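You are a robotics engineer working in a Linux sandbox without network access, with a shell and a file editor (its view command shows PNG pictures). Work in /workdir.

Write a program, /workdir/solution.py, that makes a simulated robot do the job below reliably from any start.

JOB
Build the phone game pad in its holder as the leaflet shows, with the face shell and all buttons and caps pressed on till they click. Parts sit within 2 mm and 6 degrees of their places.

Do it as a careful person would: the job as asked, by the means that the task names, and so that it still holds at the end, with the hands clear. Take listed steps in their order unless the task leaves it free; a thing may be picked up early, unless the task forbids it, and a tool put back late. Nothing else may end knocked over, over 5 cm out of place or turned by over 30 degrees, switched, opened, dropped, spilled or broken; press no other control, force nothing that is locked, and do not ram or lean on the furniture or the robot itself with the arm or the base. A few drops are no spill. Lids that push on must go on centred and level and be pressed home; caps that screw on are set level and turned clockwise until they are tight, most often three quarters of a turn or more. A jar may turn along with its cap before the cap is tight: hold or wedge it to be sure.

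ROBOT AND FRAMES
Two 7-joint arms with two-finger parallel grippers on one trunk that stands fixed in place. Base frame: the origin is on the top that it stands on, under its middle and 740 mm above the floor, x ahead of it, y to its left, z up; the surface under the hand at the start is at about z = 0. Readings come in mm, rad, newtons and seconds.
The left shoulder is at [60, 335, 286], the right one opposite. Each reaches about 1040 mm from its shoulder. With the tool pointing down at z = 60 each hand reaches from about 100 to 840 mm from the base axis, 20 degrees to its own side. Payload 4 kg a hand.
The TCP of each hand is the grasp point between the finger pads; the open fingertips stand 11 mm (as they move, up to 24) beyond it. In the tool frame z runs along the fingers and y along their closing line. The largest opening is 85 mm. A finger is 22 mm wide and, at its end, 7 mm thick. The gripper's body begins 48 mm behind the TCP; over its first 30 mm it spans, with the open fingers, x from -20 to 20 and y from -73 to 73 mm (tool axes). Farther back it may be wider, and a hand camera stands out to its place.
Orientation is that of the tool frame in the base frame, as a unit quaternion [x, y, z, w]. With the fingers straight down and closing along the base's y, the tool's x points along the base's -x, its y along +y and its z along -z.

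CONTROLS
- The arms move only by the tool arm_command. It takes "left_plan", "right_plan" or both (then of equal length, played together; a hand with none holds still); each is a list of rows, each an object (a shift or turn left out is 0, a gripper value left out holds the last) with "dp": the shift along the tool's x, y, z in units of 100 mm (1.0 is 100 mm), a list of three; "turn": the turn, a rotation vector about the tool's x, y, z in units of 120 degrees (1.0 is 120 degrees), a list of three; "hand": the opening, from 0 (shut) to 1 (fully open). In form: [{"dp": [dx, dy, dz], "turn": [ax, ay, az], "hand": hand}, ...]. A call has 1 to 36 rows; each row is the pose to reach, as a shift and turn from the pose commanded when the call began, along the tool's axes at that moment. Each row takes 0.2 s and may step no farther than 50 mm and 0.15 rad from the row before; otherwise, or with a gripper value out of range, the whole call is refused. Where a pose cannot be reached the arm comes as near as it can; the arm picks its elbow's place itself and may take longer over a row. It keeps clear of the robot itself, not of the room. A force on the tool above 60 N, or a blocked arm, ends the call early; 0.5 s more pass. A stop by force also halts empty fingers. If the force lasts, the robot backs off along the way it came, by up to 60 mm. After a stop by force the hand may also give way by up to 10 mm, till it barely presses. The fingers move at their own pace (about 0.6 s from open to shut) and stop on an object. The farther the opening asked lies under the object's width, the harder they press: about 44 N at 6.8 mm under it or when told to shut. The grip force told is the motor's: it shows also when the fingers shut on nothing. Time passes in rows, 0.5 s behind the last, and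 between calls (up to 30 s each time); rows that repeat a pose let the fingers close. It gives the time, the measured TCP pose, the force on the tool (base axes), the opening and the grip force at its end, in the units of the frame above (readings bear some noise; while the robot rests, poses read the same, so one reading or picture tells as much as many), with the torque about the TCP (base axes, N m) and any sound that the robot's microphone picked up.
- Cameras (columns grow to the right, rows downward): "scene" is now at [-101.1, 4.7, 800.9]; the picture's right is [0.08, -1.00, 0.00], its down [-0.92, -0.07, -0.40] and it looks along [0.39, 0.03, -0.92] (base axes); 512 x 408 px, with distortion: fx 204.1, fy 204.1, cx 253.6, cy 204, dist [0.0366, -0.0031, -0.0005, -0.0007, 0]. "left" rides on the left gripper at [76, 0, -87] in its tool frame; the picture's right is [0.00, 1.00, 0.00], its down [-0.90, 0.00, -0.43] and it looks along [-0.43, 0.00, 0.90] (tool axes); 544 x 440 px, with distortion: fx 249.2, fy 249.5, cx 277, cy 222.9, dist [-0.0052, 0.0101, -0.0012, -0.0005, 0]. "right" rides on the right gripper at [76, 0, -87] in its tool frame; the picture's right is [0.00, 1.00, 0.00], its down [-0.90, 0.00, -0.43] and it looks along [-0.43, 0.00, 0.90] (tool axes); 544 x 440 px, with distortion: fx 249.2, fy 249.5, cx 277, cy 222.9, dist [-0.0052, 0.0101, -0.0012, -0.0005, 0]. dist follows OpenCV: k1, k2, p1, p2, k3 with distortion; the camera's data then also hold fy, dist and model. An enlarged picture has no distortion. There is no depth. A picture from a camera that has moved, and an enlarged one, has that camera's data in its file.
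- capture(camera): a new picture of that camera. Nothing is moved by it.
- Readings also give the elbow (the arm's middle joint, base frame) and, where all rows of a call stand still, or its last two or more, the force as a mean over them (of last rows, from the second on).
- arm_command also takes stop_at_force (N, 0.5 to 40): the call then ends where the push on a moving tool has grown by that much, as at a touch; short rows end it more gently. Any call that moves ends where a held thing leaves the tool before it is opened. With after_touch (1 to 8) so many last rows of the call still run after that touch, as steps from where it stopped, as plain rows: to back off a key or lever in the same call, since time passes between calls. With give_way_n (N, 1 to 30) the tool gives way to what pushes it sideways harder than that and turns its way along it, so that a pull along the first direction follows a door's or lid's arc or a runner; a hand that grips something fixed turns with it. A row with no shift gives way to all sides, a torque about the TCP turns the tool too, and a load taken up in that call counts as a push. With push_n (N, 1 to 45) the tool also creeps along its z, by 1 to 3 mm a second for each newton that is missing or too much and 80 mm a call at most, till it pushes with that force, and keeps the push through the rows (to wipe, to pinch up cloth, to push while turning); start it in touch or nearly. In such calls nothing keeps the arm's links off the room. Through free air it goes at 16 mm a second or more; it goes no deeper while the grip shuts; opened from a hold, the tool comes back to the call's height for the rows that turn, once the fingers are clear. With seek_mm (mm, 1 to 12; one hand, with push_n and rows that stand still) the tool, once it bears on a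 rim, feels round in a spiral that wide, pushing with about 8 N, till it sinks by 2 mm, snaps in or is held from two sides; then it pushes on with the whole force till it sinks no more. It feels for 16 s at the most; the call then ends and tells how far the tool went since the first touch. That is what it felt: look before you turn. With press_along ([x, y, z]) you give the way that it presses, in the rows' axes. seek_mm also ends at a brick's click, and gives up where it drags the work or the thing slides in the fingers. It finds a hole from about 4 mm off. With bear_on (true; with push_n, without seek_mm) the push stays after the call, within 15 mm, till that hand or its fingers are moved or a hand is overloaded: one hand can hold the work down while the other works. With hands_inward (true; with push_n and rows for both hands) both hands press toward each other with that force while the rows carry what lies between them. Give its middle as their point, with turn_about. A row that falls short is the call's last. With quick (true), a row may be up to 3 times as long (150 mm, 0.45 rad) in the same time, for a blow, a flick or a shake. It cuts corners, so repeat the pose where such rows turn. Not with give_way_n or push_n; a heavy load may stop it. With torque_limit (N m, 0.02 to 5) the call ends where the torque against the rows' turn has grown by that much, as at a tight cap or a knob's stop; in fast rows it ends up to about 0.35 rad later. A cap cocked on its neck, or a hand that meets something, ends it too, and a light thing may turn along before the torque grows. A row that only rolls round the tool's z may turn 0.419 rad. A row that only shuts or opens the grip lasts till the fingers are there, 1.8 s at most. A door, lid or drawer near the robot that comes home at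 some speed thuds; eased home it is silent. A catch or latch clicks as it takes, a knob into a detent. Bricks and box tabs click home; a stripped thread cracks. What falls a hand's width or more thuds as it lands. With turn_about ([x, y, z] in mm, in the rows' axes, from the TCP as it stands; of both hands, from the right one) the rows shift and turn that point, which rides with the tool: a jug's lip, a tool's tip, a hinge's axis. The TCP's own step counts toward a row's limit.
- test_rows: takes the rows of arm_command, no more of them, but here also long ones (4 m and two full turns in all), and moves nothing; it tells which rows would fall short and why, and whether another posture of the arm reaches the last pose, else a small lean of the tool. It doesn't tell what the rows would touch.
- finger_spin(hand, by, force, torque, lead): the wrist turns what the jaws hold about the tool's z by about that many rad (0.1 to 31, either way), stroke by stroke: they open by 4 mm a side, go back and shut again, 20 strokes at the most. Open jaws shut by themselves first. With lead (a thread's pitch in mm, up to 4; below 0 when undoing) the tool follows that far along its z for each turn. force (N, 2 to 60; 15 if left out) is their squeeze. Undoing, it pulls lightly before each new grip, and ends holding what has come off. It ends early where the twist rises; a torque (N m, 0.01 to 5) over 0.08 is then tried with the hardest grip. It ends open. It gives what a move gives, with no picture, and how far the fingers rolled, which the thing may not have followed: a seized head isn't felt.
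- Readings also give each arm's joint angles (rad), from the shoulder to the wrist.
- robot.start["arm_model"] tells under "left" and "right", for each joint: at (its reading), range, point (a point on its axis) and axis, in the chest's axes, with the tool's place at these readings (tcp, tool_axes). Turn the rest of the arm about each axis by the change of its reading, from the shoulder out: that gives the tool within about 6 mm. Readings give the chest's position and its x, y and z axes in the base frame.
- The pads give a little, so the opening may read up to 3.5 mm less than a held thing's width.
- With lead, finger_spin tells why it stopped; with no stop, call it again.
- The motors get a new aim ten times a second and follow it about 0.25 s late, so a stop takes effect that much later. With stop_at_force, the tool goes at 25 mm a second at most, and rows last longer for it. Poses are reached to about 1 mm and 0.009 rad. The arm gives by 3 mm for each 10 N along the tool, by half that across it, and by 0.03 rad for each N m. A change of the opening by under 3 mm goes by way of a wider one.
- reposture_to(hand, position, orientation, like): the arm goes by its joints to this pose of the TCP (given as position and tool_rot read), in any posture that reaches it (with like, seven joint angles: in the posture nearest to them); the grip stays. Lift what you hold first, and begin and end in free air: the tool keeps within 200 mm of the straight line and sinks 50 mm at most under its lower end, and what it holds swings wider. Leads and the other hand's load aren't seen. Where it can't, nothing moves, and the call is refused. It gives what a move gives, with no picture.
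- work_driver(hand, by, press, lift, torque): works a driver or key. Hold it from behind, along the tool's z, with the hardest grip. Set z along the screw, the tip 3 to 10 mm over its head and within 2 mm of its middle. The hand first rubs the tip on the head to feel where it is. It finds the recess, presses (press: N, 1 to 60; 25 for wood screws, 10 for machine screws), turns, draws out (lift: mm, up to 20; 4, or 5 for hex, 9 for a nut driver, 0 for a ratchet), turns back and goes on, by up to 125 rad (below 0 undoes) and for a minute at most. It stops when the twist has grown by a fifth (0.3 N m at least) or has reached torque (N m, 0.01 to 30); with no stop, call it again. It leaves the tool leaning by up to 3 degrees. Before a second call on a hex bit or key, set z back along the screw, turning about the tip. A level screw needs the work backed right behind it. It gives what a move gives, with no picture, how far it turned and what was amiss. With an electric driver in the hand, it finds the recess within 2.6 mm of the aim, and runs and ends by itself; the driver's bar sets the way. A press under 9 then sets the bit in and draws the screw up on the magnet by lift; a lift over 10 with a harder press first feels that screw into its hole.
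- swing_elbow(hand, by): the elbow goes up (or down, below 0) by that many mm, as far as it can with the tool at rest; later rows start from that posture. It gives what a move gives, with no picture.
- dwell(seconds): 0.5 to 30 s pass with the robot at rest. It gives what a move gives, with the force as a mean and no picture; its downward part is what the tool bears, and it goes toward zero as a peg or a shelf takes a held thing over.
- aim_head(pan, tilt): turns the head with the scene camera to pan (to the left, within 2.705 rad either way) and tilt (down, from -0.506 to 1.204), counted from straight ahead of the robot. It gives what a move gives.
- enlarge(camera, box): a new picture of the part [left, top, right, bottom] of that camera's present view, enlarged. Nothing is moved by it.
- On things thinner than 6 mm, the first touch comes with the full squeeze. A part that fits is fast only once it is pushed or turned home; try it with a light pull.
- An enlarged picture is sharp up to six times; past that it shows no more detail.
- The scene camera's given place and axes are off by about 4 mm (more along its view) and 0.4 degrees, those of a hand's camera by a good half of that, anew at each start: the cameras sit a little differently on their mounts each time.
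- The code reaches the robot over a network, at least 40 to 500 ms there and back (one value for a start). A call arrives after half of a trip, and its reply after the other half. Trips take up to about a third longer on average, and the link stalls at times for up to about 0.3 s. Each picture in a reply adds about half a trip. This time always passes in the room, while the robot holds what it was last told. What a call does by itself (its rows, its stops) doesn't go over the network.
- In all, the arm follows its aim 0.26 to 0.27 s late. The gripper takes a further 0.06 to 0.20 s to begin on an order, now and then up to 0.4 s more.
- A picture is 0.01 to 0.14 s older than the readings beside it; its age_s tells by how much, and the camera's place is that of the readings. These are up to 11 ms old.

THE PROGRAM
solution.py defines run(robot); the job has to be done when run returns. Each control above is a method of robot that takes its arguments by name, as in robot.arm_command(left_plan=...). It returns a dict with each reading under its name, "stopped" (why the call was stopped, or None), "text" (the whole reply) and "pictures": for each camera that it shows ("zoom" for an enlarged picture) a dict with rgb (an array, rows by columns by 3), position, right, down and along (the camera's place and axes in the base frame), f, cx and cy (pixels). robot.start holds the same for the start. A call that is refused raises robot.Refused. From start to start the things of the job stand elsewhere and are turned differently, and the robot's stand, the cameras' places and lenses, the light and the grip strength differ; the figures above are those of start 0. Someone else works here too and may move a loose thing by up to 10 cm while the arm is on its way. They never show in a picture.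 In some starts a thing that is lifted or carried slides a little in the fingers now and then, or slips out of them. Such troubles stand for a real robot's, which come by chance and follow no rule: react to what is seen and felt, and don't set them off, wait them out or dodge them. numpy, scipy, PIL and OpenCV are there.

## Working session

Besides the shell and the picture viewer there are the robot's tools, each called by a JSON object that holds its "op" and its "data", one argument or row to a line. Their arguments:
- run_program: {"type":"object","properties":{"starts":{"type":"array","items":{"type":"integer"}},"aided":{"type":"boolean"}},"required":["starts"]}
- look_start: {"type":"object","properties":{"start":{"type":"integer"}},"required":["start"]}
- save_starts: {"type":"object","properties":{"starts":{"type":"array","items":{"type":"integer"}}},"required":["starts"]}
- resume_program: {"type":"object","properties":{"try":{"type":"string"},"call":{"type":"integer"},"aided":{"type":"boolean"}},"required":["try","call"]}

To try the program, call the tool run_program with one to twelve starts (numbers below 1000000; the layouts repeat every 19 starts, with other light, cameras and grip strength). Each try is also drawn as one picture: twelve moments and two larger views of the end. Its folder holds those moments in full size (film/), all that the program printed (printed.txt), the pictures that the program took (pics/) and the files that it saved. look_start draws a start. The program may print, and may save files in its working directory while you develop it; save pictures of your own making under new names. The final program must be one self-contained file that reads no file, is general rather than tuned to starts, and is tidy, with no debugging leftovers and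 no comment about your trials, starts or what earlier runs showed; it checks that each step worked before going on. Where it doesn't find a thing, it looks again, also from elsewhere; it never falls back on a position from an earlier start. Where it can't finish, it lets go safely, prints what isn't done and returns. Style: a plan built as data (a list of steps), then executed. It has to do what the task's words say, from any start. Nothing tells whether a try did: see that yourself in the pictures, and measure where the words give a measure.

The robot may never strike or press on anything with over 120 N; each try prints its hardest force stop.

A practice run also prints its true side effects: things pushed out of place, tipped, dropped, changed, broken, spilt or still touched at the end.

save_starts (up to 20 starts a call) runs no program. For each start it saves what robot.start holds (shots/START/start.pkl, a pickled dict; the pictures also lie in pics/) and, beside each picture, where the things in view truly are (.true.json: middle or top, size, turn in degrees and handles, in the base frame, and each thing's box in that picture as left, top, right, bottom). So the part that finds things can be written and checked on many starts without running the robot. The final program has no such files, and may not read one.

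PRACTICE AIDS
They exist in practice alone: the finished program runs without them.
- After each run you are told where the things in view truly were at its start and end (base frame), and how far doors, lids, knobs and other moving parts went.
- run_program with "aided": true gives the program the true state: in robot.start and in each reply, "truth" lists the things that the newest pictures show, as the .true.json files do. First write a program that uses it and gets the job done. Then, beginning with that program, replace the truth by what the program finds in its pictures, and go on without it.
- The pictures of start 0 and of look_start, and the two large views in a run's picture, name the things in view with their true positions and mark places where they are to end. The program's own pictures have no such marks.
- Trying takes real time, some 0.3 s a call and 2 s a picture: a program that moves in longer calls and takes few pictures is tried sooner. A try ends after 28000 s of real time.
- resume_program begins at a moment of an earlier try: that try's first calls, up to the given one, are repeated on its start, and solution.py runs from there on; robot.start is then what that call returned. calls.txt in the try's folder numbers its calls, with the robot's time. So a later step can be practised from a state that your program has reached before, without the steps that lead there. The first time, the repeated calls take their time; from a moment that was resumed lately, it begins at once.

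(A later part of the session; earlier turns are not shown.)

```bash
cd /workdir; cat src/c_vision.py | cut -c1-200
```

```text
# ---------------------------------------------------------------- seeing

class View:
    """An undistorted picture with its camera's pose."""

    def __init__(self, picture, correction=np.eye(4)):
        self.rgb = picture['rgb']
        self.told = np.eye(4)
        self.told[:3] = np.array([picture[k] for k in ('right', 'down', 'along', 'position')]).T
        self.camera = self.told @ correction
        self.f, self.centre = picture['f'], np.array([picture['cx'], picture['cy']])
        self.size = np.array(self.rgb.shape[1::-1])
        self.blockers = []

    @property
    def eye(self):
        return self.camera[:3, 3]

    def project(self, points):
        v = (points - self.eye) @ self.camera[:3, :3]
        return self.f * v[..., :2] / np.maximum(v[..., 2:], 1.0) + self.centre

    def shows(self, points, border=3):
        uv = self.project(points)
        seen = ((uv > border) & (uv < self.size - 1 - border)).all(-1)
        for solid in self.blockers:
            seen &= ~solid.hides(points, self.eye, 0.7)
        return seen

    def sample(self, uv, image):
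        uv = uv.astype(np.float32)
        return cv2.remap(image, uv[..., 0], uv[..., 1], cv2.INTER_LINEAR, borderMode=cv2.BORDER_REPLICATE)

    def smoothed(self, sigma):
        return cv2.GaussianBlur(self.rgb.astype(np.float32), (0, 0), sigma)

    def scale(self, point):
        """Pixels for each mm at this point."""
        return self.f / ((point - self.eye) @ self.camera[:3, 2])


def tints_of(rgb):
    log = np.log(np.float32(rgb) + 10)
    return np.stack([log[..., 1], log[..., 0] - log[..., 1], log[..., 2] - log[..., 1]], -1)


def likeness(tints, tint):
    """From 0 to 1: how well the tints match one, which glare may have made paler and brighter."""
    hue, seen = np.float32(tint[1:]) - NEUTRAL, tints[..., 1:] - NEUTRAL
    full = np.clip(seen @ hue / (hue @ hue + 1e-6), 0.45 if norm(hue) > 0.1 else 1.0, 1.3)
    off = norm(seen - full[..., None] * hue) / (0.045 + 0.12 * norm(hue))
    light = (tints[..., 0] - tint[0] - 0.5 * norm(hue) * np.maximum(1 - full, 0)) / (0.24 + 0.1 * norm(hue))
    return np.exp(-0.5 * (off ** 2 + light ** 2))


def visible_edges(view, shape, place):
    """The points and directions, in the shape's frame, of those edges that the view shows."""
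    edges = shape.edges
    eye = carry(inv(place), view.eye)
    ray = eye - edges[:, :3]
    outward = (ray[:, 0] * edges[:, 4] - ray[:, 1] * edges[:, 3]) / norm(ray)
    edges = edges[(edges[:, 6] == 0) | (edges[:, 6] * outward > 0.06)]
    for solid in shape.solids:
        edges = edges[~solid.hides(edges[:, :3], eye)]
    edges = edges[view.shows(carry(place, edges[:, :3]))]
    return edges[:, :3], edges[:, 3:6]


def search(view, shape, guess, reach, turn):
    """The upright pose, within this reach and turn of the guess, at which the edges match best."""
    scale = view.scale(guess[:3, 3])
    grain = max(reach / 22, 0.3, 0.8 / scale)
    steps = int(reach / grain)
    half = int((shape.radius + 1.2 * shape.height) / grain) + steps + 4
    level = guess[2, 3] + shape.height
    axis = np.arange(-half, half + 1) * grain
    xs, ys = np.meshgrid(guess[0, 3] + axis, guess[1, 3] + axis, indexing='ij')
    uv = view.project(np.dstack([xs, ys, np.full_like(xs, level)]))
    flat = np.log(view.sample(uv, view.smoothed(max(0.6, 0.6 * grain * scale))) + 15)
    gx, gy = np.gradient(flat, axis=(0, 1))
    slopes = np.array([norm(gx * np.cos(a) + gy * np.sin(a)) for a in np.arange(16) * PI / 16])
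    slopes = np.maximum(slopes - np.roll(slopes, 8, 0), 0)
    maps = [cv2.GaussianBlur((s / (s + 0.03)).astype(np.float32), (0, 0), 0.9) for s in slopes]
    turn = min(turn, shape.period / 2)
    best = (guess, 0.0)
    for yaw in np.linspace(-turn, turn, 2 * int(np.ceil(turn * shape.radius / grain / 2)) + 1):
        place = guess @ pose(yaw=yaw)
        points, along = visible_edges(view, shape, place)
        if len(points) < len(shape.edges) / 8:
            continue
        ray, along = carry(place, points) - view.eye, along @ place[:3, :3].T
        flat = view.eye + ray * (level - view.eye[2]) / ray[:, 2:]
        cells = np.round((flat[:, :2] - guess[:2, 3]) / grain).astype(int) + half - steps
        cells = np.clip(cells, 0, 2 * (half - steps))
        bins = np.round((np.arctan2(along[:, 1], along[:, 0]) + PI / 2) * 16 / PI).astype(int) % 16
        total = sum(maps[b][i:i + 2 * steps + 1, j:j + 2 * steps + 1] for b, (i, j) in zip(bins, cells))
        i, j = np.unravel_index(total.argmax(), total.shape)
        if total[i, j] / len(points) > best[1]:
            best = (pose((i - steps) * grain, (j - steps) * grain) @ place, total[i, j] / len(points))
    return best


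def edge_offsets(view, shape, place, reach):
    """Looks for the shape's edges in the picture, up to reach to either side of each.

    Gives the edges' points, their normals in the picture, the pixels found and a weight for each.
    """
    points, along = visible_edges(view, shape, place)
    if len(points) < 8:
        raise Trouble('the %s is out of view' % shape.name)
    uv = view.project(carry(place, points))
    tangent = view.project(carry(place, points + 0.3 * along)) - uv
    normal = tangent[:, ::-1] * [1, -1] / norm(tangent)[:, None]
    span = max(reach * view.scale(place[:3, 3]), 1.5)
    s = np.arange(-np.ceil(span) - 2, np.ceil(span) + 2.1, 0.5)
    image = view.smoothed(max(0.8, span / 7))
    across = uv[:, None] + s[:, None] * normal[:, None]
    profile = np.mean([view.sample(across + k * tangent[:, None], image) for k in (-1, 0, 1)], 0)
    slope = norm(profile[:, 2:] - profile[:, :-2])
    slope /= norm(profile.mean(1))[:, None] + 20
    s = s[1:-1]
    peak = (slope[:, 1:-1] >= slope[:, :-2]) & (slope[:, 1:-1] > slope[:, 2:])
    k = (peak * slope[:, 1:-1] * np.exp(-(s[1:-1] / span) ** 2)).argmax(1) + 1
    before, top, after = (slope[np.arange(len(k)), k + d] for d in (-1, 0, 1))
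    offset = s[k] + np.clip(0.25 * (before - after) / (before - 2 * top + after - 1e-9), -0.5, 0.5)
    weight = top ** 2 / (top ** 2 + 0.012 ** 2) * peak.any(1)
    return points, normal, uv + offset[:, None] * normal, weight


def solve(misfit, weight, spread, tolerance):
    """Robust least squares for small changes; spread is how large each change may be expected."""
    x = np.zeros(len(spread))
    now = misfit(x)
    slope = np.array([(misfit(d * 1e-3) - now) * 1e3 for d in np.diag(spread)]).T
    for _ in range(6):
        w = weight / (1 + ((now + slope @ x) / tolerance) ** 2) / tolerance ** 2
        x = -np.linalg.solve(slope.T @ (slope * w[:, None]) + np.eye(len(x)), slope.T @ (w * now))
    return x * spread


UPRIGHT = (3, 3, 0, 0, 0, 0.1)
FREE = (3, 3, 3, 0.1, 0.1, 0.1)


def fit(view, shape, place, spread=UPRIGHT, reaches=(1.2, 0.8, 0.5, 0.4)):
    """Fits the shape's pose to the picture; also gives the share of its edges that were found."""
    spread = np.array(spread) * [1, 1, 1, 1, 1, shape.period > 0]
    scale = view.scale(place[:3, 3])
    for reach in reaches:
        points, normal, found, weight = edge_offsets(view, shape, place, reach)

        def misfit(x):
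            return ((view.project(carry(place @ twist(x), points)) - found) * normal).sum(1) / scale

        change = solve(misfit, weight, spread, reach / 2)
        share = np.mean(weight * (np.abs(misfit(change)) < max(0.35, 1.0 / scale)))
        place = place @ twist(change)
    return place, share


def recognise(view, shape, guess, reach, turn):
    """The pose of a shape that lies near the guess, or turned by half, and the share of its edges found."""
    found = []
    for half in (0, PI) if shape.period > PI else (0,):
        place, share = fit(view, shape, search(view, shape, guess @ pose(yaw=half), reach, turn)[0])
        greys = [view.sample(view.project(carry(place, points))[None], view.smoothed(1)).sum(-1) for points in shape.even]
        doubt = 0.03 * half / PI + 3 * sum(grey.std() / grey.mean() for grey in greys)
        found.append((share - doubt, place, share))
    log('recognise', shape.name, [round(f[0], 2) for f in found])  #D
    return max(found, key=lambda f: f[0])[1:]


def calibrate(views, shape, place, freedom, trust=1.0):
    """The correction of a camera's mount and the shape's pose, from views of a fixed thing.

    Also gives, for each view, the share of the edges that then lie where they should.
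    """
    def best_fit(view):
        guesses = (search(view, shape, place @ pose(z=z), 25, 0.06)[0] for z in range(-12, 13, 3))
        return max((fit(view, shape, guess, FREE, (2, 2, 1.2, 0.8, 0.5)) for guess in guesses), key=lambda f: f[1])[0]

    def misfits(x):
        for view, (points, normal, found, _) in zip(views, edges):
            view.camera = view.told @ correction @ twist(x[:6])
            seen = view.project(carry(place @ twist(x[6:]), points))
            yield ((seen - found) * normal).sum(1) / view.scale(place[:3, 3])

    correction, spread = np.eye(4), np.r_[4, 4, 6, 0.007, 0.007, 0.007, freedom]
    edges = [edge_offsets(view, shape, best_fit(view), 0.5) for view in views]
    for tolerance, reach in ((5, 0), (1, 0), (0.4, 0), (0.4, 1.2), (0.3, 0.8), (0.2, 0.5)):
        if reach:
            edges = [edge_offsets(view, shape, place, reach) for view in views]
        weights = [e[3] for e in edges]
        change = solve(lambda x: np.concatenate(list(misfits(x))), trust * np.concatenate(weights), spread, tolerance)
        shares = [np.mean(weight * (np.abs(misfit) < 0.4)) for weight, misfit in zip(weights, misfits(change))]
        correction, place = correction @ twist(change[:6]), place @ twist(change[6:])
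    return correction, place, np.array(shares)


def odds_of(view, shape, mat):
    """For each pixel the log odds that it shows the shape, in light or shade, and not what is usual in the picture."""
    def cells(tints):
        return tuple(np.clip((tints - [2.3, -2, -2]) / [0.1, 0.025, 0.025], 0, [33, 159, 159]).round().astype(int).T)

    def density(tints, blur):
        counts = np.zeros((34, 160, 160), np.float32)
        np.add.at(counts, cells(tints), 1 / len(tints))
        return ndimage.gaussian_filter(counts, blur) + 1e-7

    colours = mat + [(tint[0] + shade, *(NEUTRAL + full * (tint[1:] - NEUTRAL))) for tint, _ in shape.patches
                     for shade in np.linspace(-1, 0.2, 13) for full in np.linspace(0.35, 1.25, 30)]
    tints = tints_of(view.smoothed(1)).reshape(-1, 3)
    ratio = np.log(density(colours, (2.5, 1.6, 1.6)) / density(tints[::7], (1, 0.8, 0.8)))
    return np.clip(ratio[cells(tints)], -2, 2).reshape(view.rgb.shape[:2])


def silhouette(view, pieces):
    """The pixels that convex pieces, given by their corners, cover."""
    mask = np.zeros(view.rgb.shape[:2], np.uint8)
    for corners in pieces:
        cv2.fillConvexPoly(mask, cv2.convexHull(np.int32(16 * view.project(corners).clip(-9999, 9999))), 1, shift=4)
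    return mask


def gather(views, shape, point, reach, solids):
    """The place, within reach of a point and outside the solids, where the views' odds agree best."""
    axis = np.arange(-reach, reach + 1, 2.0)
    cells = np.stack(np.meshgrid(point[0] + axis, point[1] + axis, np.arange(1, 56, 2.0), indexing='ij'), -1)
    flat = cells.reshape(len(axis), -1, 3)
    odds = np.min([np.where(view.shows(flat), view.sample(view.project(flat), view.odds), 0) for view in views], 0)
    odds = odds.reshape(cells.shape[:3])
    for solid in solids:
        near = ((cells > solid.bounds[0] - 1) & (cells < solid.bounds[1] + 1)).all(-1) & (odds > 0)
        odds[near] *= solid.distance(cells[near]) > 1
    odds = ndimage.gaussian_filter(np.maximum(odds, 0), np.array([1, 1, 0]) * shape.radius / 7 + 1)
    return cells[np.unravel_index(odds.argmax(), odds.shape)], odds.max() / 2


def attitude(views, shape, point):
    """The pose of a shape that lies anyhow round a point, and how well its silhouettes match, up to 1."""
    pieces, size = [piece - shape.middle for piece in shape.pieces], norm(shape.points - shape.middle).max()

    def match(place):
        corners = [carry(place, piece) for piece in pieces]
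        return sum(float(np.vdot(silhouette(view, corners), view.odds)) for view in views)

    def improve(place, step, tries, count=6):
        def moved(x):
            x = np.r_[x, 0, 0, 0][:6]
            return pose(*x[:3]) @ place @ twist([0, 0, 0, *x[3:] / size])
        start = np.r_[np.zeros((1, count)), step * np.eye(count)]
        return moved(optimize.minimize(lambda x: -match(moved(x)), start[0], method='Nelder-Mead',
                                       options={'initial_simplex': start, 'maxfev': tries}).x)

    turns = np.arange(0, (shape.period or 0.1) - 0.01, PI / 4 if shape is CROSS else PI / 2)
    lies = [lean(tilt) @ pose(yaw=turn) for tilt in np.radians([60, 90, 135]) for turn in turns] + [lean(0), lean(PI)]
    places = [pose(*point, yaw) @ lie for lie in ([lean(0)] if shape.large else lies) for yaw in np.arange(16) * PI / 8]
    places = sorted((improve(place, size / 3, 20, 3) for place in places), key=match)[-12:]
    best = max((improve(improve(place, size / 5, 120), size / 10, 120) for place in places), key=match)
    flips = [np.eye(4)] + ([] if shape.large else [lean(PI), DOWN])
    best = max((improve(improve(best @ flip, 0.5, 200), 0.2, 200) for flip in flips), key=match)
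    area = sum(silhouette(view, [carry(best, piece) for piece in pieces]).sum() for view in views)
    return best @ pose(*-shape.middle), match(best) / (2 * area + 1)


AHEAD, BEHIND, ASIDE = 800, 60, 900
CELL_X, CELL_Y = np.mgrid[AHEAD:-BEHIND:-2, ASIDE:-ASIDE:-2] - 0.5


class Overhead(View):
    """Pictures taken from one place, joined into a view straight down with a pixel for each mm of table.

    Its maps have a cell for each 2 mm; free marks the cells in which the table is in plain sight.
    """

    def __init__(self, views, hiding):
        x, y, z = views[0].eye
        rgb = np.zeros((AHEAD + BEHIND, 2 * ASIDE, 3), np.uint8)
        super().__init__({'rgb': rgb, 'right': (0, -1, 0), 'down': (-1, 0, 0), 'along': (0, 0, -1),
                          'position': (x, y, z), 'f': z, 'cx': ASIDE - y, 'cy': AHEAD - x})
        shown = np.zeros(rgb.shape[:2], bool)
        for view in views:
            lens = np.array([[view.f, 0, view.centre[0]], [0, view.f, view.centre[1]], [0, 0, 1]])
            mapping = lens @ view.camera[:3, :3].T @ [[0, -1, AHEAD - x], [-1, 0, ASIDE - y], [0, 0, -z]]
            source = np.dstack([view.rgb, np.pad(np.full(view.size[::-1] - 4, 255, np.uint8), 2)])
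            flat = cv2.warpPerspective(source, mapping, rgb.shape[1::-1], flags=cv2.INTER_LINEAR | cv2.WARP_INVERSE_MAP)
            inside = flat[..., 3] == 255
            rgb[inside] = flat[inside, :3]
            shown |= inside
        self.tints = tints_of(cv2.resize(rgb, None, fx=0.5, fy=0.5, interpolation=cv2.INTER_AREA))
        self.free = shown[::2, ::2] & shown[1::2, 1::2]
        self.cover(hiding, 6)
        self.plain = None

    def silhouette(self, solids, margin):
        mask = np.zeros(self.free.shape, np.uint8)
        for solid in solids:
            if solid.bounds[0][2] < self.eye[2] - 30:
                corners = np.minimum(solid.corners, [np.inf, np.inf, self.eye[2] - 30])
                cv2.fillConvexPoly(mask, cv2.convexHull(np.int32(self.project(corners) / 2)), 1)
        return cv2.dilate(mask, np.ones((margin + 1, margin + 1))) > 0

    def cover(self, solids, margin):
        self.free &= ~self.silhouette(solids, margin)

    def level(self, sure):
        """Takes the mat's colour and shading out of the tints; most of the sure cells show the mat."""
        usual = np.median(self.tints[self.free & sure], 0)
        off = cv2.blur(self.tints, (3, 3)) - usual
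        self.plain = self.free & (norm(off[..., 1:]) < 0.055) & (np.abs(off[..., 0]) < 0.7)
        weight = np.float32(ndimage.binary_erosion(self.plain, iterations=2))[..., None]
        total = cv2.GaussianBlur(np.dstack([off * weight, weight]), (0, 0), 14)
        self.tints = self.tints - usual - total[..., :3] / (total[..., 3:] + 1e-3)

    def colour_match(self, shape, place):
        """How well the picture has the shape's colours at this pose."""
        matches = []
        for tint, points in shape.patches:
            uv = (self.project(carry(place, points))[None] - 0.5) / 2
            matches.append(np.median(likeness(self.sample(uv, self.tints), tint)))
        return np.mean(matches)

    def blobs(self, shape, count):
        """Up to count places on the table at which the picture has the shape's main colour."""
        tint, points = shape.patches[0]
        alike = cv2.GaussianBlur(np.float32(likeness(self.tints, tint) * self.free), (0, 0), shape.radius / 6 + 0.5)
        peaks = np.argwhere((alike > 0.12) & (alike == ndimage.maximum_filter(alike, int(shape.radius) + 2)))
        cells = sorted(map(tuple, peaks), key=lambda c: -alike[c])[:count]
        rays = [np.array([CELL_X[cell], CELL_Y[cell], 0]) - self.eye for cell in cells]
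        return [self.eye + ray * (1 - (shape.rest + points[0, 2]) / self.eye[2]) for ray in rays]

    def sightings(self, shape, count):
        """Up to count poses at which the shape may stand, each with a score from 0 to 1."""
        found = []
        for x, y, _ in self.blobs(shape, count):
            place, edges = search(self, shape, pose(x, y, shape.rest), 4 + 0.4 * shape.radius, PI)
            turns = (0, PI) if shape.period > PI and len(shape.patches) > 1 else (0,)
            colour, turn = max((self.colour_match(shape, place @ pose(yaw=t)), t) for t in turns)
            found.append((edges * np.sqrt(colour), place @ pose(yaw=turn)))
        return found
```

```bash
cd /workdir; cat src/d_robot.py src/e_table.py | cut -c1-200
```

```text
# ---------------------------------------------------------------- the robot

WIDEST = 85.0
MAST = [Prism(circle(52), 0, 70), box(-60, 62, -33, 33, 0, 135), rod((0, 0, 130), (-210, 0, 750), 24)]


def fingertip(width):
    """How far the fingertips stand beyond the TCP at this opening."""
    return min(23.8, np.sqrt(58.5 ** 2 - (width / 2 - 5) ** 2) - 34.2)


def skin(solid, gap):
    """Points all over the surface of a box."""
    axes = [np.linspace(a, b, int(np.ceil((b - a) / gap)) + 1) for a, b in zip(*solid.bounds)]
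    points = np.stack(np.meshgrid(*axes), -1).reshape(-1, 3)
    return points[solid.distance(points) > -0.01]


Hand = namedtuple('Hand', 'solids fingers body')


@lru_cache(None)
def hand_model(width):
    """The hand at an opening, in the tool's frame: its solids, and points on fingers and body."""
    tip, half = fingertip(width), width / 2
    knuckle = 58 + 15 * width / WIDEST
    fingers = [box(-11, 11, y, y + 7.3, tip - 36, tip) for y in (half, -half - 7.3)]
    links = [box(-14, 14, y, y + 24, -48, tip - 34) for y in (half, -half - 24)]
    body = [box(-20, 20, -knuckle, knuckle, -78, -42), box(-36, 36, -50, 50, -145, -78)]
    camera = [box(40, 92, -56, 56, -108, -74), box(36, 92, -25, 25, -150, -108)]
    return Hand(fingers + links + body, np.vstack([skin(s, 3) for s in fingers]),
                np.vstack([skin(s, 14) for s in links + body + camera]))


class Arm:
    """One arm with its hand and camera: what it can reach, and its moves."""

    def __init__(self, rig, side):
        self.rig, self.side = rig, side
        start = rig.robot.start
        model, chest = start['arm_model'][side], np.array(start['chest position'])
        self.zero, self.limits = np.array(model['at']), np.array(model['range'])
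        self.pivots, self.axes = model['point'] + chest, model['axis'] / norm(model['axis'])[:, None]
        self.flange = np.eye(4)
        self.flange[:3] = np.c_[np.transpose(model['tool_axes']), model['tcp'] + chest]
        self.base = self.pivots[0, :2]
        self.outward = np.sign(self.base[1])
        self.lens = View(start['pictures'][side])
        self.mount = inv(self.tool) @ self.lens.told       # the camera's pose in the tool's frame
        self.correction = np.eye(4)       # of the camera's place on its mount
        self.offset = np.eye(4)           # between the camera's told place and the tool's readings
        self.aim = self.tool              # the pose last commanded
        self.holder = None                # where this arm has the holder
        self.mat = None                   # the mat's colour in its camera
        self.parked = self.joints

    def read(self, name):
        return np.array(self.rig.readings[self.side + '_' + name], float)

    @property
    def tool(self):
        place = np.eye(4)
        place[:3] = np.c_[Rotation.from_quat(self.read('tool_rot')).as_matrix(), self.read('position')]
        return place

    @property
    def joints(self):
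        return self.read('joint angles')

    @property
    def width(self):
        return float(np.clip(self.read('grip_width'), 0, WIDEST))

    def forward(self, joints):
        """The tool's pose, and the joints' pivots and axes, in a posture."""
        place, pivots, axes = np.eye(4), [], []
        for pivot, axis, angle in zip(self.pivots, self.axes, joints - self.zero):
            pivots.append(carry(place, pivot))
            axes.append(place[:3, :3] @ axis)
            turn = twist([0, 0, 0, *axis * angle])
            turn[:3, 3] = pivot - carry(turn, pivot)
            place = place @ turn
        return place @ self.flange, np.array(pivots), np.array(axes)

    def may_reach(self, target):
        """Whether the wrist would be neither too near the shoulder nor too far from it."""
        return 235 < norm(carry(target, [0, 0, -310]) - [*self.base, self.pivots[1, 2]]) < 725

    def bearing(self, point):
        """The direction in which a point lies from the arm's base."""
        return np.arctan2(point[1] - self.base[1], point[0] - self.base[0])

    def posture(self, target):
        """The joint angles that reach a pose with the elbow up, or None."""
        if not self.may_reach(target):
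            return None
        bearing = self.bearing(carry(target, [0, 0, -310]))
        sense = -self.outward
        joints = np.array([sense * bearing, 0.4, 0, 1.9, 0, 0.9, sense * wrap(yaw_of(target) - bearing)])
        for _ in range(25):
            tool, pivots, axes = self.forward(joints)
            error = np.r_[(target - tool)[:3, 3] / 300, untwist(target @ inv(tool))[3:], -joints[2]]
            if np.abs(error).max() < 3e-4:
                joints[6] = wrap(joints[6])
                inside = (joints > self.limits[:, 0] + 0.02) & (joints < self.limits[:, 1] - 0.02)
                return joints if inside.all() and abs(joints[6]) < 2.9 else None
            slope = np.r_[np.cross(axes, tool[:3, 3] - pivots).T / 300, axes.T, np.eye(7)[2:3]]
            change = np.linalg.solve(slope.T @ slope + 1e-5 * np.eye(7), slope.T @ error)
            joints += change / max(1, np.abs(change).max() / 0.5)
        return None

    def bones(self, joints):
        """The tool's pose, and the ends of the links: base, shoulder, elbow, wrist and hand."""
        tool, pivots, _ = self.forward(joints)
        ends = [[*self.base, 0], [*self.base, pivots[1, 2]], pivots[3], pivots[5], carry(tool, [0, 0, -175])]
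        return tool, np.array(ends)

    def solids(self, joints):
        """The links from the base on, and the hand, in a posture."""
        tool, ends = self.bones(joints)
        links = [rod(a, b, radius, 0.9 * radius) for a, b, radius in zip(ends, ends[1:], (47, 56, 52, 47))]
        return links + [s.at(tool) for s in hand_model(round(self.width)).solids]

    def command(self, name, **arguments):
        try:
            return self.rig.call(name, **arguments)
        finally:
            self.aim = self.tool

    def send(self, poses, width=None, **options):
        """Runs one call through the poses; tells why it ended early, if it did."""
        back = inv(self.aim)
        rows = [{'dp': (v[:3] / 100).tolist(), 'turn': (v[3:] / np.radians(120)).tolist()}
                for v in (untwist(back @ p) for p in poses)]
        if width is not None:
            rows[0]['hand'] = float(np.clip(width / WIDEST, 0, 1))
        reply = self.command('arm_command', **{self.side + '_plan': rows}, **options)
        if any('out of reach' in key for key in reply):
            raise Trouble('the %s arm falls short' % self.side)
        if not reply['stopped'] and 'push_n' not in options:
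            self.aim = between(poses[-1], self.tool, 0.3)
        return reply['stopped']

    def way(self, target, step):
        """The poses on the straight way to a target."""
        change = untwist(inv(self.aim) @ target)
        count = int(np.clip(np.ceil(max(norm(change[:3]) / step, norm(change[3:]) / 0.1)), 1, 36))
        return [between(self.aim, target, (k + 1) / count) for k in range(count)]

    def move(self, target, step=20, width=None):
        stopped = self.send(self.way(target, step), width)
        if stopped:
            raise Trouble('the %s arm stopped: %s' % (self.side, stopped))

    def settle(self, target, within=0.4):
        """Moves to a pose and corrects the level error that is left."""
        for _ in range(4):
            self.move(target)
            if apart(self.tool, target) < within:
                break

    def feel(self, target, force, step=3):
        """Moves toward a pose till the push has grown by the force; tells whether it has."""
        return bool(self.send(self.way(target, step), stop_at_force=force))

    def seek(self):
        """Feels round for the place at which the held thing sinks in."""
        self.send([self.aim] * 2, push_n=10, seek_mm=3)

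    def open_to(self, width):
        self.send([self.aim], width)

    def swing(self, joints, target):
        """Goes by the joints to a posture and its pose, in stages if the robot refuses it at one go."""
        try:
            reply = self.command('reposture_to', hand=self.side, position=target[:3, 3].tolist(), like=joints.tolist(),
                                 orientation=Rotation.from_matrix(target[:3, :3]).as_quat().tolist())
        except Refusal:
            halfway = (self.joints + joints) / 2
            log('refused', self.joints, joints)  #D
            if np.abs(joints - halfway).max() < 0.15:
                raise
            self.swing(halfway, self.forward(halfway)[0])
            return self.swing(joints, target)
        if reply['stopped']:
            raise Trouble('the %s arm stopped: %s' % (self.side, reply['stopped']))

    def sight(self, tool):
        """The view that the camera would have with the tool at a pose."""
        view = copy(self.lens)
        view.camera = tool @ self.mount
        view.blockers = [s.at(tool) for s in hand_model(round(self.width)).solids]
        return view

    def look(self, points):
        """An enlarged picture of these points."""
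        sight = self.sight(self.tool)
        view = View(self.rig.enlarge(self.side, sight, points))
        view.camera = self.offset @ view.told @ self.correction
        view.blockers = sight.blockers
        RECORD.append((self.side, self.tool, self.width, view.rgb, view.told, view.camera, view.f, view.centre))  #D
        return view


KEYS = {'truth', 'left_mean force', 'right_mean force'}  #D


class Rig:
    """The whole robot, with its newest readings."""

    def __init__(self, robot):
        self.robot, self.readings = robot, dict(robot.start)
        self.arms = [Arm(self, 'left'), Arm(self, 'right')]
        self.sounds = []
        KEYS.update(robot.start)  #D

    def call(self, name, **arguments):
        try:
            reply = getattr(self.robot, name)(**arguments)
        except self.robot.Refused as refusal:
            raise Refusal('%s was refused: %s' % (name, refusal))
        self.readings.update(reply)
        self.sounds += re.findall('snap|pop', str(reply.get('heard', '')))
        self.calls = getattr(self, 'calls', 0) + 1  #D
        news = {k: reply[k] for k in set(reply) - KEYS if not any(w in k for w in ('joints allow', 'times; it has', 'stopped (', 'stopped in row', 'taken'))}  #D
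        if news:  #D
            log('>>', news)  #D
        if reply['stopped'] and 'as much as was asked' not in reply['stopped']:  #D
            log('>> stopped', reply['stopped'][:250])  #D
        if 'left the tool' in (reply['stopped'] or ''):
            raise Slip('the part slipped out of the fingers')
        return reply

    def other(self, arm):
        return self.arms[arm is self.arms[0]]

    def enlarge(self, camera, view, points):
        """The enlarged picture of that part of a camera's view in which the points lie."""
        uv = np.clip(view.project(points), 0, view.size)
        zoom = np.clip(((uv.max(0) - uv.min(0) + 12) / view.size).max(), 1 / 6, 1)
        half = view.size * zoom / 2
        middle = np.clip((uv.min(0) + uv.max(0)) / 2, half, view.size - half)
        frame = [int(round(v)) for v in (*middle - half, *middle + half)]
        return self.call('enlarge', camera=camera, box=frame)['pictures']['zoom']


# ---------------------------------------------------------------- the table

@dataclass(eq=False)
class Thing:
    shape: Shape
    place: np.ndarray
    astray: bool = False          # it has toppled or lies on something
    doubtful: bool = False        # it may have toppled, and has to be looked at from several sides

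    @property
    def body(self):
        return self.shape.body.at(self.place)

    def overlaps(self, other):
        """Whether the two could not both lie where they are thought to."""
        def intrudes(a, b):
            middle = carry(inv(b.place), a.place[:3, 3]) * [1, 1, 0] + [0, 0, 1]
            return b.shape.body.distance(middle) < a.shape.spans[0][1] / 2 - 1
        twins = self.shape is other.shape and apart(self.place, other.place) < 15
        return twins or intrudes(self, other) or intrudes(other, self)


def largest(marks):
    """The largest connected run or patch of the marks."""
    labels, count = ndimage.label(marks)
    if not count:
        raise Trouble('the head camera does not show the work place')
    return labels == np.bincount(labels[marks]).argmax()


def footprints(solids, margin):
    """The cells of the table that lie under these solids or within the margin."""
    mask = np.zeros(CELL_X.shape, np.uint8)
    for solid in solids:
        cells = ((ASIDE, AHEAD) - solid.corners[:, 1::-1]) / 2
        cv2.fillConvexPoly(mask, cv2.convexHull(np.int32(cells)), 1)
    return cv2.dilate(mask, np.ones((margin + 1, margin + 1))) > 0


class Table:
    """What is known of the work place, at first from a view of the head camera."""

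    def __init__(self, view):
        self.mat = self.find_mat(view)
        back, left = CELL_X[self.mat].max(), CELL_Y[self.mat].max()
        walls = [box(back + 15, 2000, -2000, 2000, 0, 2000), box(-2000, 2000, left + 15, 2000, 0, 2000)]
        self.tall = MAST + walls + [self.find_leaflet(view)]
        self.holder = self.find_holder(view)
        self.stands = []
        self.loose = []
        self.built = {}           # for each step done, its part's pose in the holder's frame
        self.mistaken = []        # sightings that a closer look did not bear out
        self.upset = set()        # the shapes of which a part may have toppled
        self.unseen = self.mat.copy()

    @staticmethod
    def find_mat(view):
        near = (CELL_X > 0) & (CELL_X < 650)
        view.level(near & (CELL_X < 450) & (np.abs(CELL_Y) < 350))
        across = (view.plain & near).sum(0) > 0.25 * (view.free & near).sum(0) + 3
        across = largest(ndimage.binary_closing(ndimage.binary_opening(across, iterations=5), iterations=15))
        along = largest(view.plain[:, across].sum(1) > 0.15 * view.free[:, across].sum(1))
        return along[:, None] & across

    def find_leaflet(self, view):
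        """A solid round the leaflet, which leans back from its foot."""
        paper = np.pad(view.tints[..., 0] > 0.2, ((1, 0), (0, 0)), constant_values=True)
        paper = ndimage.binary_fill_holes(paper)[1:] & self.mat & (CELL_X > 350)
        paper = ndimage.maximum_filter(largest(ndimage.minimum_filter(paper, 41)), 41)
        cells = np.c_[CELL_X[paper], CELL_Y[paper]]
        left, right = (cells[(cells @ (-1, side)).argmax()] for side in (0.5, -0.5))
        (dx, dy), half = left - right, norm(left - right) / 2 + 3
        upright = pose(*(left + right) / 2, 0, np.arctan2(-dx, dy)) @ twist([0, 0, 0, PI / 2, 0, 0])
        return Prism(np.array([(-3, 0), (195, 0), (195, 270), (125, 270)]), -half, half).at(upright)

    @staticmethod
    def find_holder(view):
        """The holder's pose; its side for the thumb sticks faces the robot."""
        score, place = max(view.sightings(HOLDER, 3), key=lambda s: s[0], default=(0, None))
        if score < 0.3:
            raise Trouble('the holder is not seen')
        return pose(*place[:2, 3], 0, wrap(yaw_of(place) + PI / 2, PI) - PI / 2)

    def fixed(self, finely=False):
        pad = [solid.at(self.holder @ place) for step, place in self.built.items()
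               for solid in (step.shape.floor + step.shape.solids if finely else [step.shape.body])]
        return self.tall + pad + [s.at(self.holder) for s in [HOLDER.body] + HOLDER.solids]

    def solids(self, but=None):
        fixed = self.fixed(finely=but is not None and but.astray)
        return fixed + self.stands + [thing.body for thing in self.loose if thing is not but]

    def seat(self, step):
        """A step's seat in the holder's frame."""
        return next((place for done, place in self.built.items() if done.shape is step.onto), np.eye(4)) @ step.seat

    def pending(self):
        return [step for step in PLAN if step not in self.built]

    def missing(self):
        return Counter(step.shape for step in self.pending()) - Counter(thing.shape for thing in self.loose)

    def distractions(self):
        """The known solids that could be taken for a lost part."""
        pad = [step.shape.body.at(self.holder @ place) for step, place in self.built.items() if not step.shape.large]
        walls = [wall.at(self.holder) for wall in HOLDER.solids]
        return MAST[:2] + pad + walls + self.stands + [thing.body for thing in self.loose]

    def thing_at(self, shape, place):
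        """The thing for a pose that was found from several sides."""
        lowest, middle = carry(place, shape.points)[:, 2].min(), carry(place, shape.middle)
        on_stand = shape.rest and abs(lowest - shape.rest) < 3 and clearance(middle[None], self.stands, 8) < 8
        if tilt_of(place) < (0.05 if shape.large else 0.35) and (lowest < 3.5 or on_stand):
            return Thing(shape, pose(*middle[:2], shape.rest if on_stand else 0, yaw_of(place)))
        return Thing(shape, pose(z=-lowest if lowest < 2 else 0) @ place, astray=True)

    def find_parts(self, view):
        """Adds those of the missing parts that the view shows, the large ones and those on stands first."""
        view.free &= self.mat
        view.cover(self.fixed(), 2)
        if view.free.sum() < 500:
            return
        self.unseen &= ~ndimage.binary_erosion(view.free, iterations=5)
        view.level(view.free)
        for first in (True, False):
            view.cover([thing.body for thing in self.loose] + ([] if first else self.stands), 4)
            found = [(score, Thing(shape, place, doubtful=shape in self.upset))
                     for shape, count in self.missing().items() if (shape.large or shape.rest > 0) == first
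                     for score, place in view.sightings(shape, count + 5)]
            for score, thing in sorted(found, key=lambda f: -f[0]):
                known = self.loose + [t for t in self.mistaken if t.shape is thing.shape]
                if score > 0.4 and self.missing()[thing.shape] and not any(thing.overlaps(t) for t in known):
                    self.loose.append(thing)
            self.note_stands()

    def note_stands(self):
        """The board comes on a block and the rubbers on a rail; both stay when the parts are taken."""
        board, rubbers = ([t.place for t in self.loose if t.shape is s and t.place[2, 3] == s.rest] for s in (BOARD, RUBBER))
        stands = [box(-66, 66, -23.5, 23.5, -11, 0).at(place) for place in board]
        if len(rubbers) == 2 and apart(*rubbers) < 90:
            middle, (dx, dy) = (rubbers[0] + rubbers[1])[:2, 3] / 2, (rubbers[0] - rubbers[1])[:2, 3]
            stands.append(box(-58, 58, -15, 15, 0, 11).at(pose(*middle, 0, np.arctan2(dy, dx))))
        self.stands = stands + [s for s in self.stands if clearance(s.corners.mean(0)[None], stands, 1) > 0]
```

```bash
cd /workdir; cat src/f_plan.py | cut -c1-200
```

```text
# ---------------------------------------------------------------- finding ways

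HOVER = 65.0
LIMB = 58.0
LEAN = np.radians(71)

# A way to take a part: the arm, the tool's pose in the part's frame, the part's width between the
# fingers and the opening on the way to it. The turn says which of the part's like poses is meant.
Grip = namedtuple('Grip', 'arm hold width opening turn')


def hold_at(turn, shift, tip, width, tilt=0.0):
    """The tool's pose in a part's frame, with the lowest fingertip at this height and the hand leaning by tilt."""
    corner = np.sign(tilt) * pose(x=1)[:3, 3]
    leaning = pose(*2 * corner) @ lean(tilt) @ pose(*-11 * corner)
    return pose(z=tip, yaw=turn) @ pose(x=shift) @ leaning @ pose(z=fingertip(width)) @ DOWN


def setting(thing, hold):
    """How a held thing is to meet the mat: as nearly upright as the hand can lean, or else as it lay."""
    if not thing.astray:
        return np.eye(4)
    up = inv(hold)[:3, 2]
    needed = wrap(np.arctan2(up[0], -up[2]) - 0.7 * PI) + 0.7 * PI
    lie = lean(-min(needed, LEAN) if needed < 1.15 * PI else 0) @ DOWN @ inv(hold)
    return pose(*-carry(lie, thing.shape.middle)[:2], -carry(lie, thing.shape.points)[:, 2].min()) @ lie


def drawn_back(tool, by=HOVER):
    return tool @ pose(z=-by)


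def like_turns(shape):
    return np.arange(0, 2 * PI - 0.01, shape.period or PI / 12)


class Planner:
    """Works out grips, viewpoints and routes that keep the arms clear of everything known."""

    def __init__(self, rig, table):
        self.rig, self.table = rig, table

    def obstacles(self, arm, but=None):
        """The solids on the table, the other arm where it waits, and the arm's own foot."""
        other = self.rig.other(arm)
        return self.table.solids(but) + other.solids(other.parked) + arm.solids(arm.parked)[:1]

    @staticmethod
    def hand_room(tool, width, solids, enough=6.0):
        """The fingers' distance from the solids; the rest of the hand has to keep farther off."""
        hand = hand_model(round(width))
        body = carry(tool, hand.body)
        return min(clearance(carry(tool, hand.fingers), solids, enough),
                   clearance(body, solids, enough + 4) - 4, body[:, 2].min() - 4)

    def arm_room(self, arm, joints, solids):
        """The links' distance from the solids."""
        _, ends = arm.bones(joints)
        axis = np.linspace(ends[1:-1], ends[2:], 12).reshape(-1, 3)
        return clearance(axis, solids[:-1], LIMB + 30) - LIMB

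    def reaches(self, arm, tools, solids):
        """The arm's posture at the first of these poses, if it can take them all; else None."""
        postures = []
        for tool in tools:
            postures.append(arm.posture(tool))
            if postures[-1] is None or self.arm_room(arm, postures[-1], solids) < 0:
                return None
        return postures[0] if np.ptp(postures, axis=0).max() < 1.2 else None

    def approach_room(self, tool, width, opening, solids):
        """The room that the hand has on its way down to a grip and while it shuts."""
        room = self.hand_room(tool, width, solids)
        for back in (0, 8, 30, HOVER):
            if room > 0:
                room = min(room, self.hand_room(drawn_back(tool, back), opening, solids))
        return room

    def seat_holds(self, step):
        """The holds with which the fingers fit in at a step's seat, each with a cost."""
        shape, table = step.shape, self.table
        seat = table.seat(step) @ pose(z=step.let_go)
        solids = HOLDER.solids + [s.at(place) for done, place in table.built.items() for s in done.shape.solids]
        (turn, width), holds = shape.spans[0], []
        shifts = (0, -14, 14) if shape.large else (0, -3, 3, -6, 6)
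        for extra, shift in product({*like_turns(shape).round(4), round(PI, 4)}, shifts):
            hold = hold_at(turn + extra, shift, shape.tip, width)
            room = min(clearance(carry(seat @ hold, hand_model(round(w)).fingers), solids, 2.5) for w in (width, width + 3))
            if room > 0.7:
                holds.append((abs(shift) / max(shifts) - room, hold))
        return sorted(holds, key=lambda h: h[0])

    def direct_grip(self, thing, step, banned):
        """The best grip with which one arm can both take the thing and put it in its seat."""
        shape, width, options = thing.shape, thing.shape.spans[0][1], []
        for arm in self.rig.arms:
            solids = self.obstacles(arm, thing)
            seat = arm.holder @ self.table.seat(step) @ pose(z=step.let_go)
            for cost, hold in self.seat_holds(step):
                there = self.reaches(arm, [drawn_back(seat @ hold, 40), seat @ hold], solids[:len(self.table.tall)] + solids[-1:])
                for turn in like_turns(shape) if there is not None else ():
                    tool = thing.place @ pose(yaw=turn) @ hold
                    roll = -arm.outward * wrap(yaw_of(tool) - arm.bearing(tool[:, 3]))
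                    effort = abs(roll - there[6]) + 0.5 * abs(roll - arm.joints[6]) + 0.3 * abs(roll)
                    reach = norm(tool[:2, 3] - arm.base) + norm(seat[:2, 3] - arm.base)
                    idle = np.abs(arm.joints - arm.parked).max() < 0.05
                    options.append((2 * cost + 0.5 * effort + reach / 400 + 1.5 * idle, arm, hold, turn, solids))
        return self.first_fit(thing, [(c, Grip(a, h, width, 0, t), s) for c, a, h, t, s in options], banned)

    def any_grip(self, thing, banned):
        """The best grip with which an arm can lift the thing at all, with the hand leaning if need be."""
        shape, options = thing.shape, []
        tip = shape.tip if thing.place[2, 3] > 5 or shape is BOARD else 1.5
        shifts = (0, -20, 20, -40, 40) if shape.large else (0, -6, 6)
        for arm in self.rig.arms:
            solids = self.obstacles(arm, thing)
            for k, (turn, width) in enumerate(shape.spans if shape.period else shape.spans[:1]):
                for extra, shift, tilt in product({*like_turns(shape).round(4), round(PI, 4)}, shifts,
                                                  np.radians([0, -15, 15, -25, 25, -35, 35, -42, 42, -50, 50])):
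                    cost = k + abs(shift) / max(shifts) + 6 * abs(tilt) + norm(thing.place[:2, 3] - arm.base) / 400
                    options.append((cost, Grip(arm, hold_at(turn + extra, shift, tip, width, tilt), width, 0, 0.0), solids))
        return self.first_fit(thing, options, banned)

    def stray_grip(self, thing, banned):
        """A grip across a level axis of a thing that lies anyhow, if possible one that can stand it up again.

        The thing's pose is made to agree with the way in which the shut fingers will hold it.
        """
        shape, middle, ways = thing.shape, carry(thing.place, thing.shape.middle), []
        for (turn, width), extra in product(shape.spans if shape.period else shape.spans[:1],
                                            {*like_turns(shape).round(4), round(PI, 4)}):
            (x, y, slope), up = (thing.place @ pose(yaw=turn + extra))[:3, 1:3].T
            level = pose(*middle, np.arctan2(-x, y))
            tipped = np.arctan2(up @ level[:3, 0], up[2])
            if abs(slope) < 0.6:
                place = level @ lean(tipped) @ pose(yaw=-turn - extra) @ pose(*-shape.middle)
                ways.append((5 * abs(slope) + 4 * (-2.7 < tipped < -0.5) + width / 50, level, place, width, abs(tipped) > 0.5))
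        for _, level, place, width, toppled in sorted(ways, key=lambda w: w[0]):
            points = carry(inv(level) @ place, shape.points)
            (back, _, bottom), (front, side, _) = points.min(0), points.max(0)
            touched, options = points[points[:, 1] > side - 0.15], []
            shifts = np.clip([back + 12, touched[:, 0].mean(), front - 12], -40, 40)
            tips = np.linspace(bottom + 0.7, max(bottom + 1.5, touched[:, 2].max() - 2), 4)
            for arm in self.rig.arms:
                solids = self.obstacles(arm, thing)
                for (i, shift), (j, tip), tilt in product(enumerate(shifts), enumerate(tips), (0.09, 0, -0.3, 0.3, -0.6, 0.6)):
                    cost = 2 * abs(i - (not toppled)) + 0.7 * j + 8 * abs(tilt - 0.09 * toppled) + norm(middle[:2] - arm.base) / 400
                    hold = level @ hold_at(0, shift + 9 * np.sign(tilt) * (abs(tilt) < 0.1), tip, width, tilt)
                    options.append((cost, Grip(arm, inv(place) @ hold, width, 0, 0.0), solids))
            grip = self.first_fit(Thing(shape, place), options, banned)
            if grip:
                thing.place = place
                return grip
        return None

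    def first_fit(self, thing, options, banned):
        """The cheapest of the options that has room, given as cost, grip and obstacles; or None."""
        best = (np.inf, None)
        for cost, grip, solids in sorted(options, key=lambda o: o[0]):
            if cost >= best[0]:
                break
            tool = self.tool_at(thing, grip)
            if not grip.arm.may_reach(tool) or any(a is grip.arm and np.abs(t - tool)[:3, :3].max() < 0.2
                                                    and apart(t, tool) < 10 for a, t in banned):
                continue
            for spare, extra in ((10, 0), (5, 1.5)):
                room = self.approach_room(tool, grip.width, grip.width + spare, solids)
                total = cost + extra + max(0, 4 - room)
                if room > 1 and total < best[0] and self.reaches(grip.arm, [drawn_back(tool), tool], solids) is not None:
                    best = (total, grip._replace(opening=grip.width + spare))
        return best[1]

    @staticmethod
    def tool_at(thing, grip):
        """The tool's pose for a grip, with the fingertips clear of the table."""
        tool = thing.place @ pose(yaw=grip.turn) @ grip.hold
        lowest = carry(tool, hand_model(round(grip.width)).fingers)[:, 2].min()
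        return pose(z=max(0, 0.4 - lowest)) @ tool

    def free_place(self, thing, grip, step):
        """A pose on the mat to set a held thing down at, from where it can be taken to its seat."""
        arm, table, shape, lie = grip.arm, self.table, thing.shape, setting(thing, grip.hold)
        lie = pose(yaw=-yaw_of(lie @ grip.hold)) @ lie
        free = table.mat & ~table.unseen & ~footprints(table.solids(thing), 0)
        room = 2 * cv2.distanceTransform(np.uint8(free), cv2.DIST_L2, 3)
        seat = table.holder @ table.seat(step)
        finishers = [a for a in self.rig.arms if 250 < norm(seat[:2, 3] - a.base) < 700] or self.rig.arms
        solids, options = self.obstacles(arm, thing), []
        for i, j in np.argwhere(room[::8, ::8] > shape.radius + 16) * 8:
            spot = np.array([CELL_X[i, j], CELL_Y[i, j]])
            if norm(spot) > 190 and any(280 < norm(spot - a.base) < 650 for a in finishers):
                cost = norm(spot - seat[:2, 3]) + 0.5 * norm(spot - arm.tool[:2, 3]) - 5 * min(room[i, j] - shape.radius, 50)
                best = arm.bearing(spot) if thing.astray else yaw_of(arm.tool)
                options += [(cost + (40 + 110 * thing.astray) * abs(yaw), pose(*spot, 0, best + yaw) @ lie)
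                            for yaw in np.arange(-5, 7) * PI / 6]
        for _, place in sorted(options, key=lambda o: o[0]):
            tool = self.tool_at(Thing(shape, place), grip._replace(turn=0.0))
            if (arm.may_reach(tool) and self.approach_room(tool, grip.width, grip.width + 8, solids) > 5
                    and self.reaches(arm, [drawn_back(tool), tool], solids) is not None):
                return place
        raise Trouble('there is no free place for the %s' % shape.name)

    def viewpoint(self, arm, point, height, yaws, aside=0.0, slants=(0.25, 0.0, 0.5)):
        """A pose of the tool, at about this height, from which its camera sees the point; or None."""
        solids = self.obstacles(arm)
        for z, slant, yaw in product((height, height + 70, height + 140), slants, yaws):
            tool = pose(*point[:2], z, yaw) @ pose(slant * (z + 87) - 76, aside) @ DOWN
            if self.hand_room(tool, WIDEST, solids, 20) < 15:
                continue
            joints = self.reaches(arm, [tool], solids)
            if joints is not None:
                sight = arm.sight(tool)
                sight.blockers += self.table.tall + solids[len(self.table.solids()):] + arm.solids(joints)[1:3]
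                if sight.shows(np.array([point])).all():
                    return tool
        return None

    def route(self, arm, target, load=None, but=None):
        """The postures by which the arm gets to a pose, with the points of a load in the tool's frame."""
        start, goal = arm.joints, arm.posture(target)
        if goal is None:
            raise Refusal('the %s arm cannot get there' % arm.side)
        solids, width = self.obstacles(arm, but), arm.width

        def room(joints):
            tool = arm.forward(joints)[0]
            points = carry(tool, hand_model(round(width)).fingers[::7] if load is None else load)
            return min(self.hand_room(tool, width, solids, 15), self.arm_room(arm, joints, solids) + 10,
                       clearance(points, solids, 15), points[:, 2].min() - 5)

        @lru_cache(None)
        def clear(i, j):
            a, b = stations[i], stations[j]
            count = int(np.abs(b - a)[:6].max() / 0.04 + abs(b - a)[6] / 0.2) + 3
            least = min(room(a), room(b), 13) - 2
            return all(room(q) > least for q in np.linspace(a, b, count)[1:-1])

        stations = [start, goal]
        if clear(0, 1):
            return [goal]
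        stations += [q for q in self.waypoints(arm, target, goal) if q is not None and room(q) > 10]
        lengths = norm(np.array(stations)[:, None, :6] - np.array(stations)[:, :6])
        ways = [(0, i, j, 1) for i, j in product(range(2, len(stations)), repeat=2)]
        ways.sort(key=lambda w: lengths[w[:-1], w[1:]].sum() + 0.4 * (w[1] != w[2]))
        for _, i, j, _ in ways[:4000]:
            if clear(0, i) and clear(j, 1) and clear(i, j):
                return [stations[k] for k in dict.fromkeys((i, j, 1))]
        raise Refusal('the %s arm finds no way there' % arm.side)

    @staticmethod
    def waypoints(arm, target, goal):
        """Postures round both ends of a move, and on arcs between them."""
        for end, dx, dy, dz in product((arm.tool, target), (-90, 0, 60), (-70, 0, 70), (0, 70)):
            yield arm.posture(pose(dx, dy, dz) @ end)
        level = max(arm.tool[2, 3], target[2, 3])
        for radius, z in product((270, 350, 450, 580), (level, level + 50, level + 130, 400)):
            joints = arm.posture(pose(arm.base[0] + radius, arm.base[1], z) @ DOWN)
            for share in (0, 0.5, 1) if joints is not None else ():
                first, *_, last = arm.joints + share * (goal - arm.joints)
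                yield np.r_[first, joints[1:6], last]

    def waiting_posture(self, arm):
        """A posture high up and as far out to the arm's own side as the walls allow."""
        for bearing in arm.outward * np.radians([60, 45, 30, 15]):
            tool = pose(*arm.base, 330, bearing) @ pose(x=290) @ DOWN
            if self.hand_room(tool, WIDEST, self.table.tall, 30) > 25:
                return arm.posture(tool)
        return arm.parked
```

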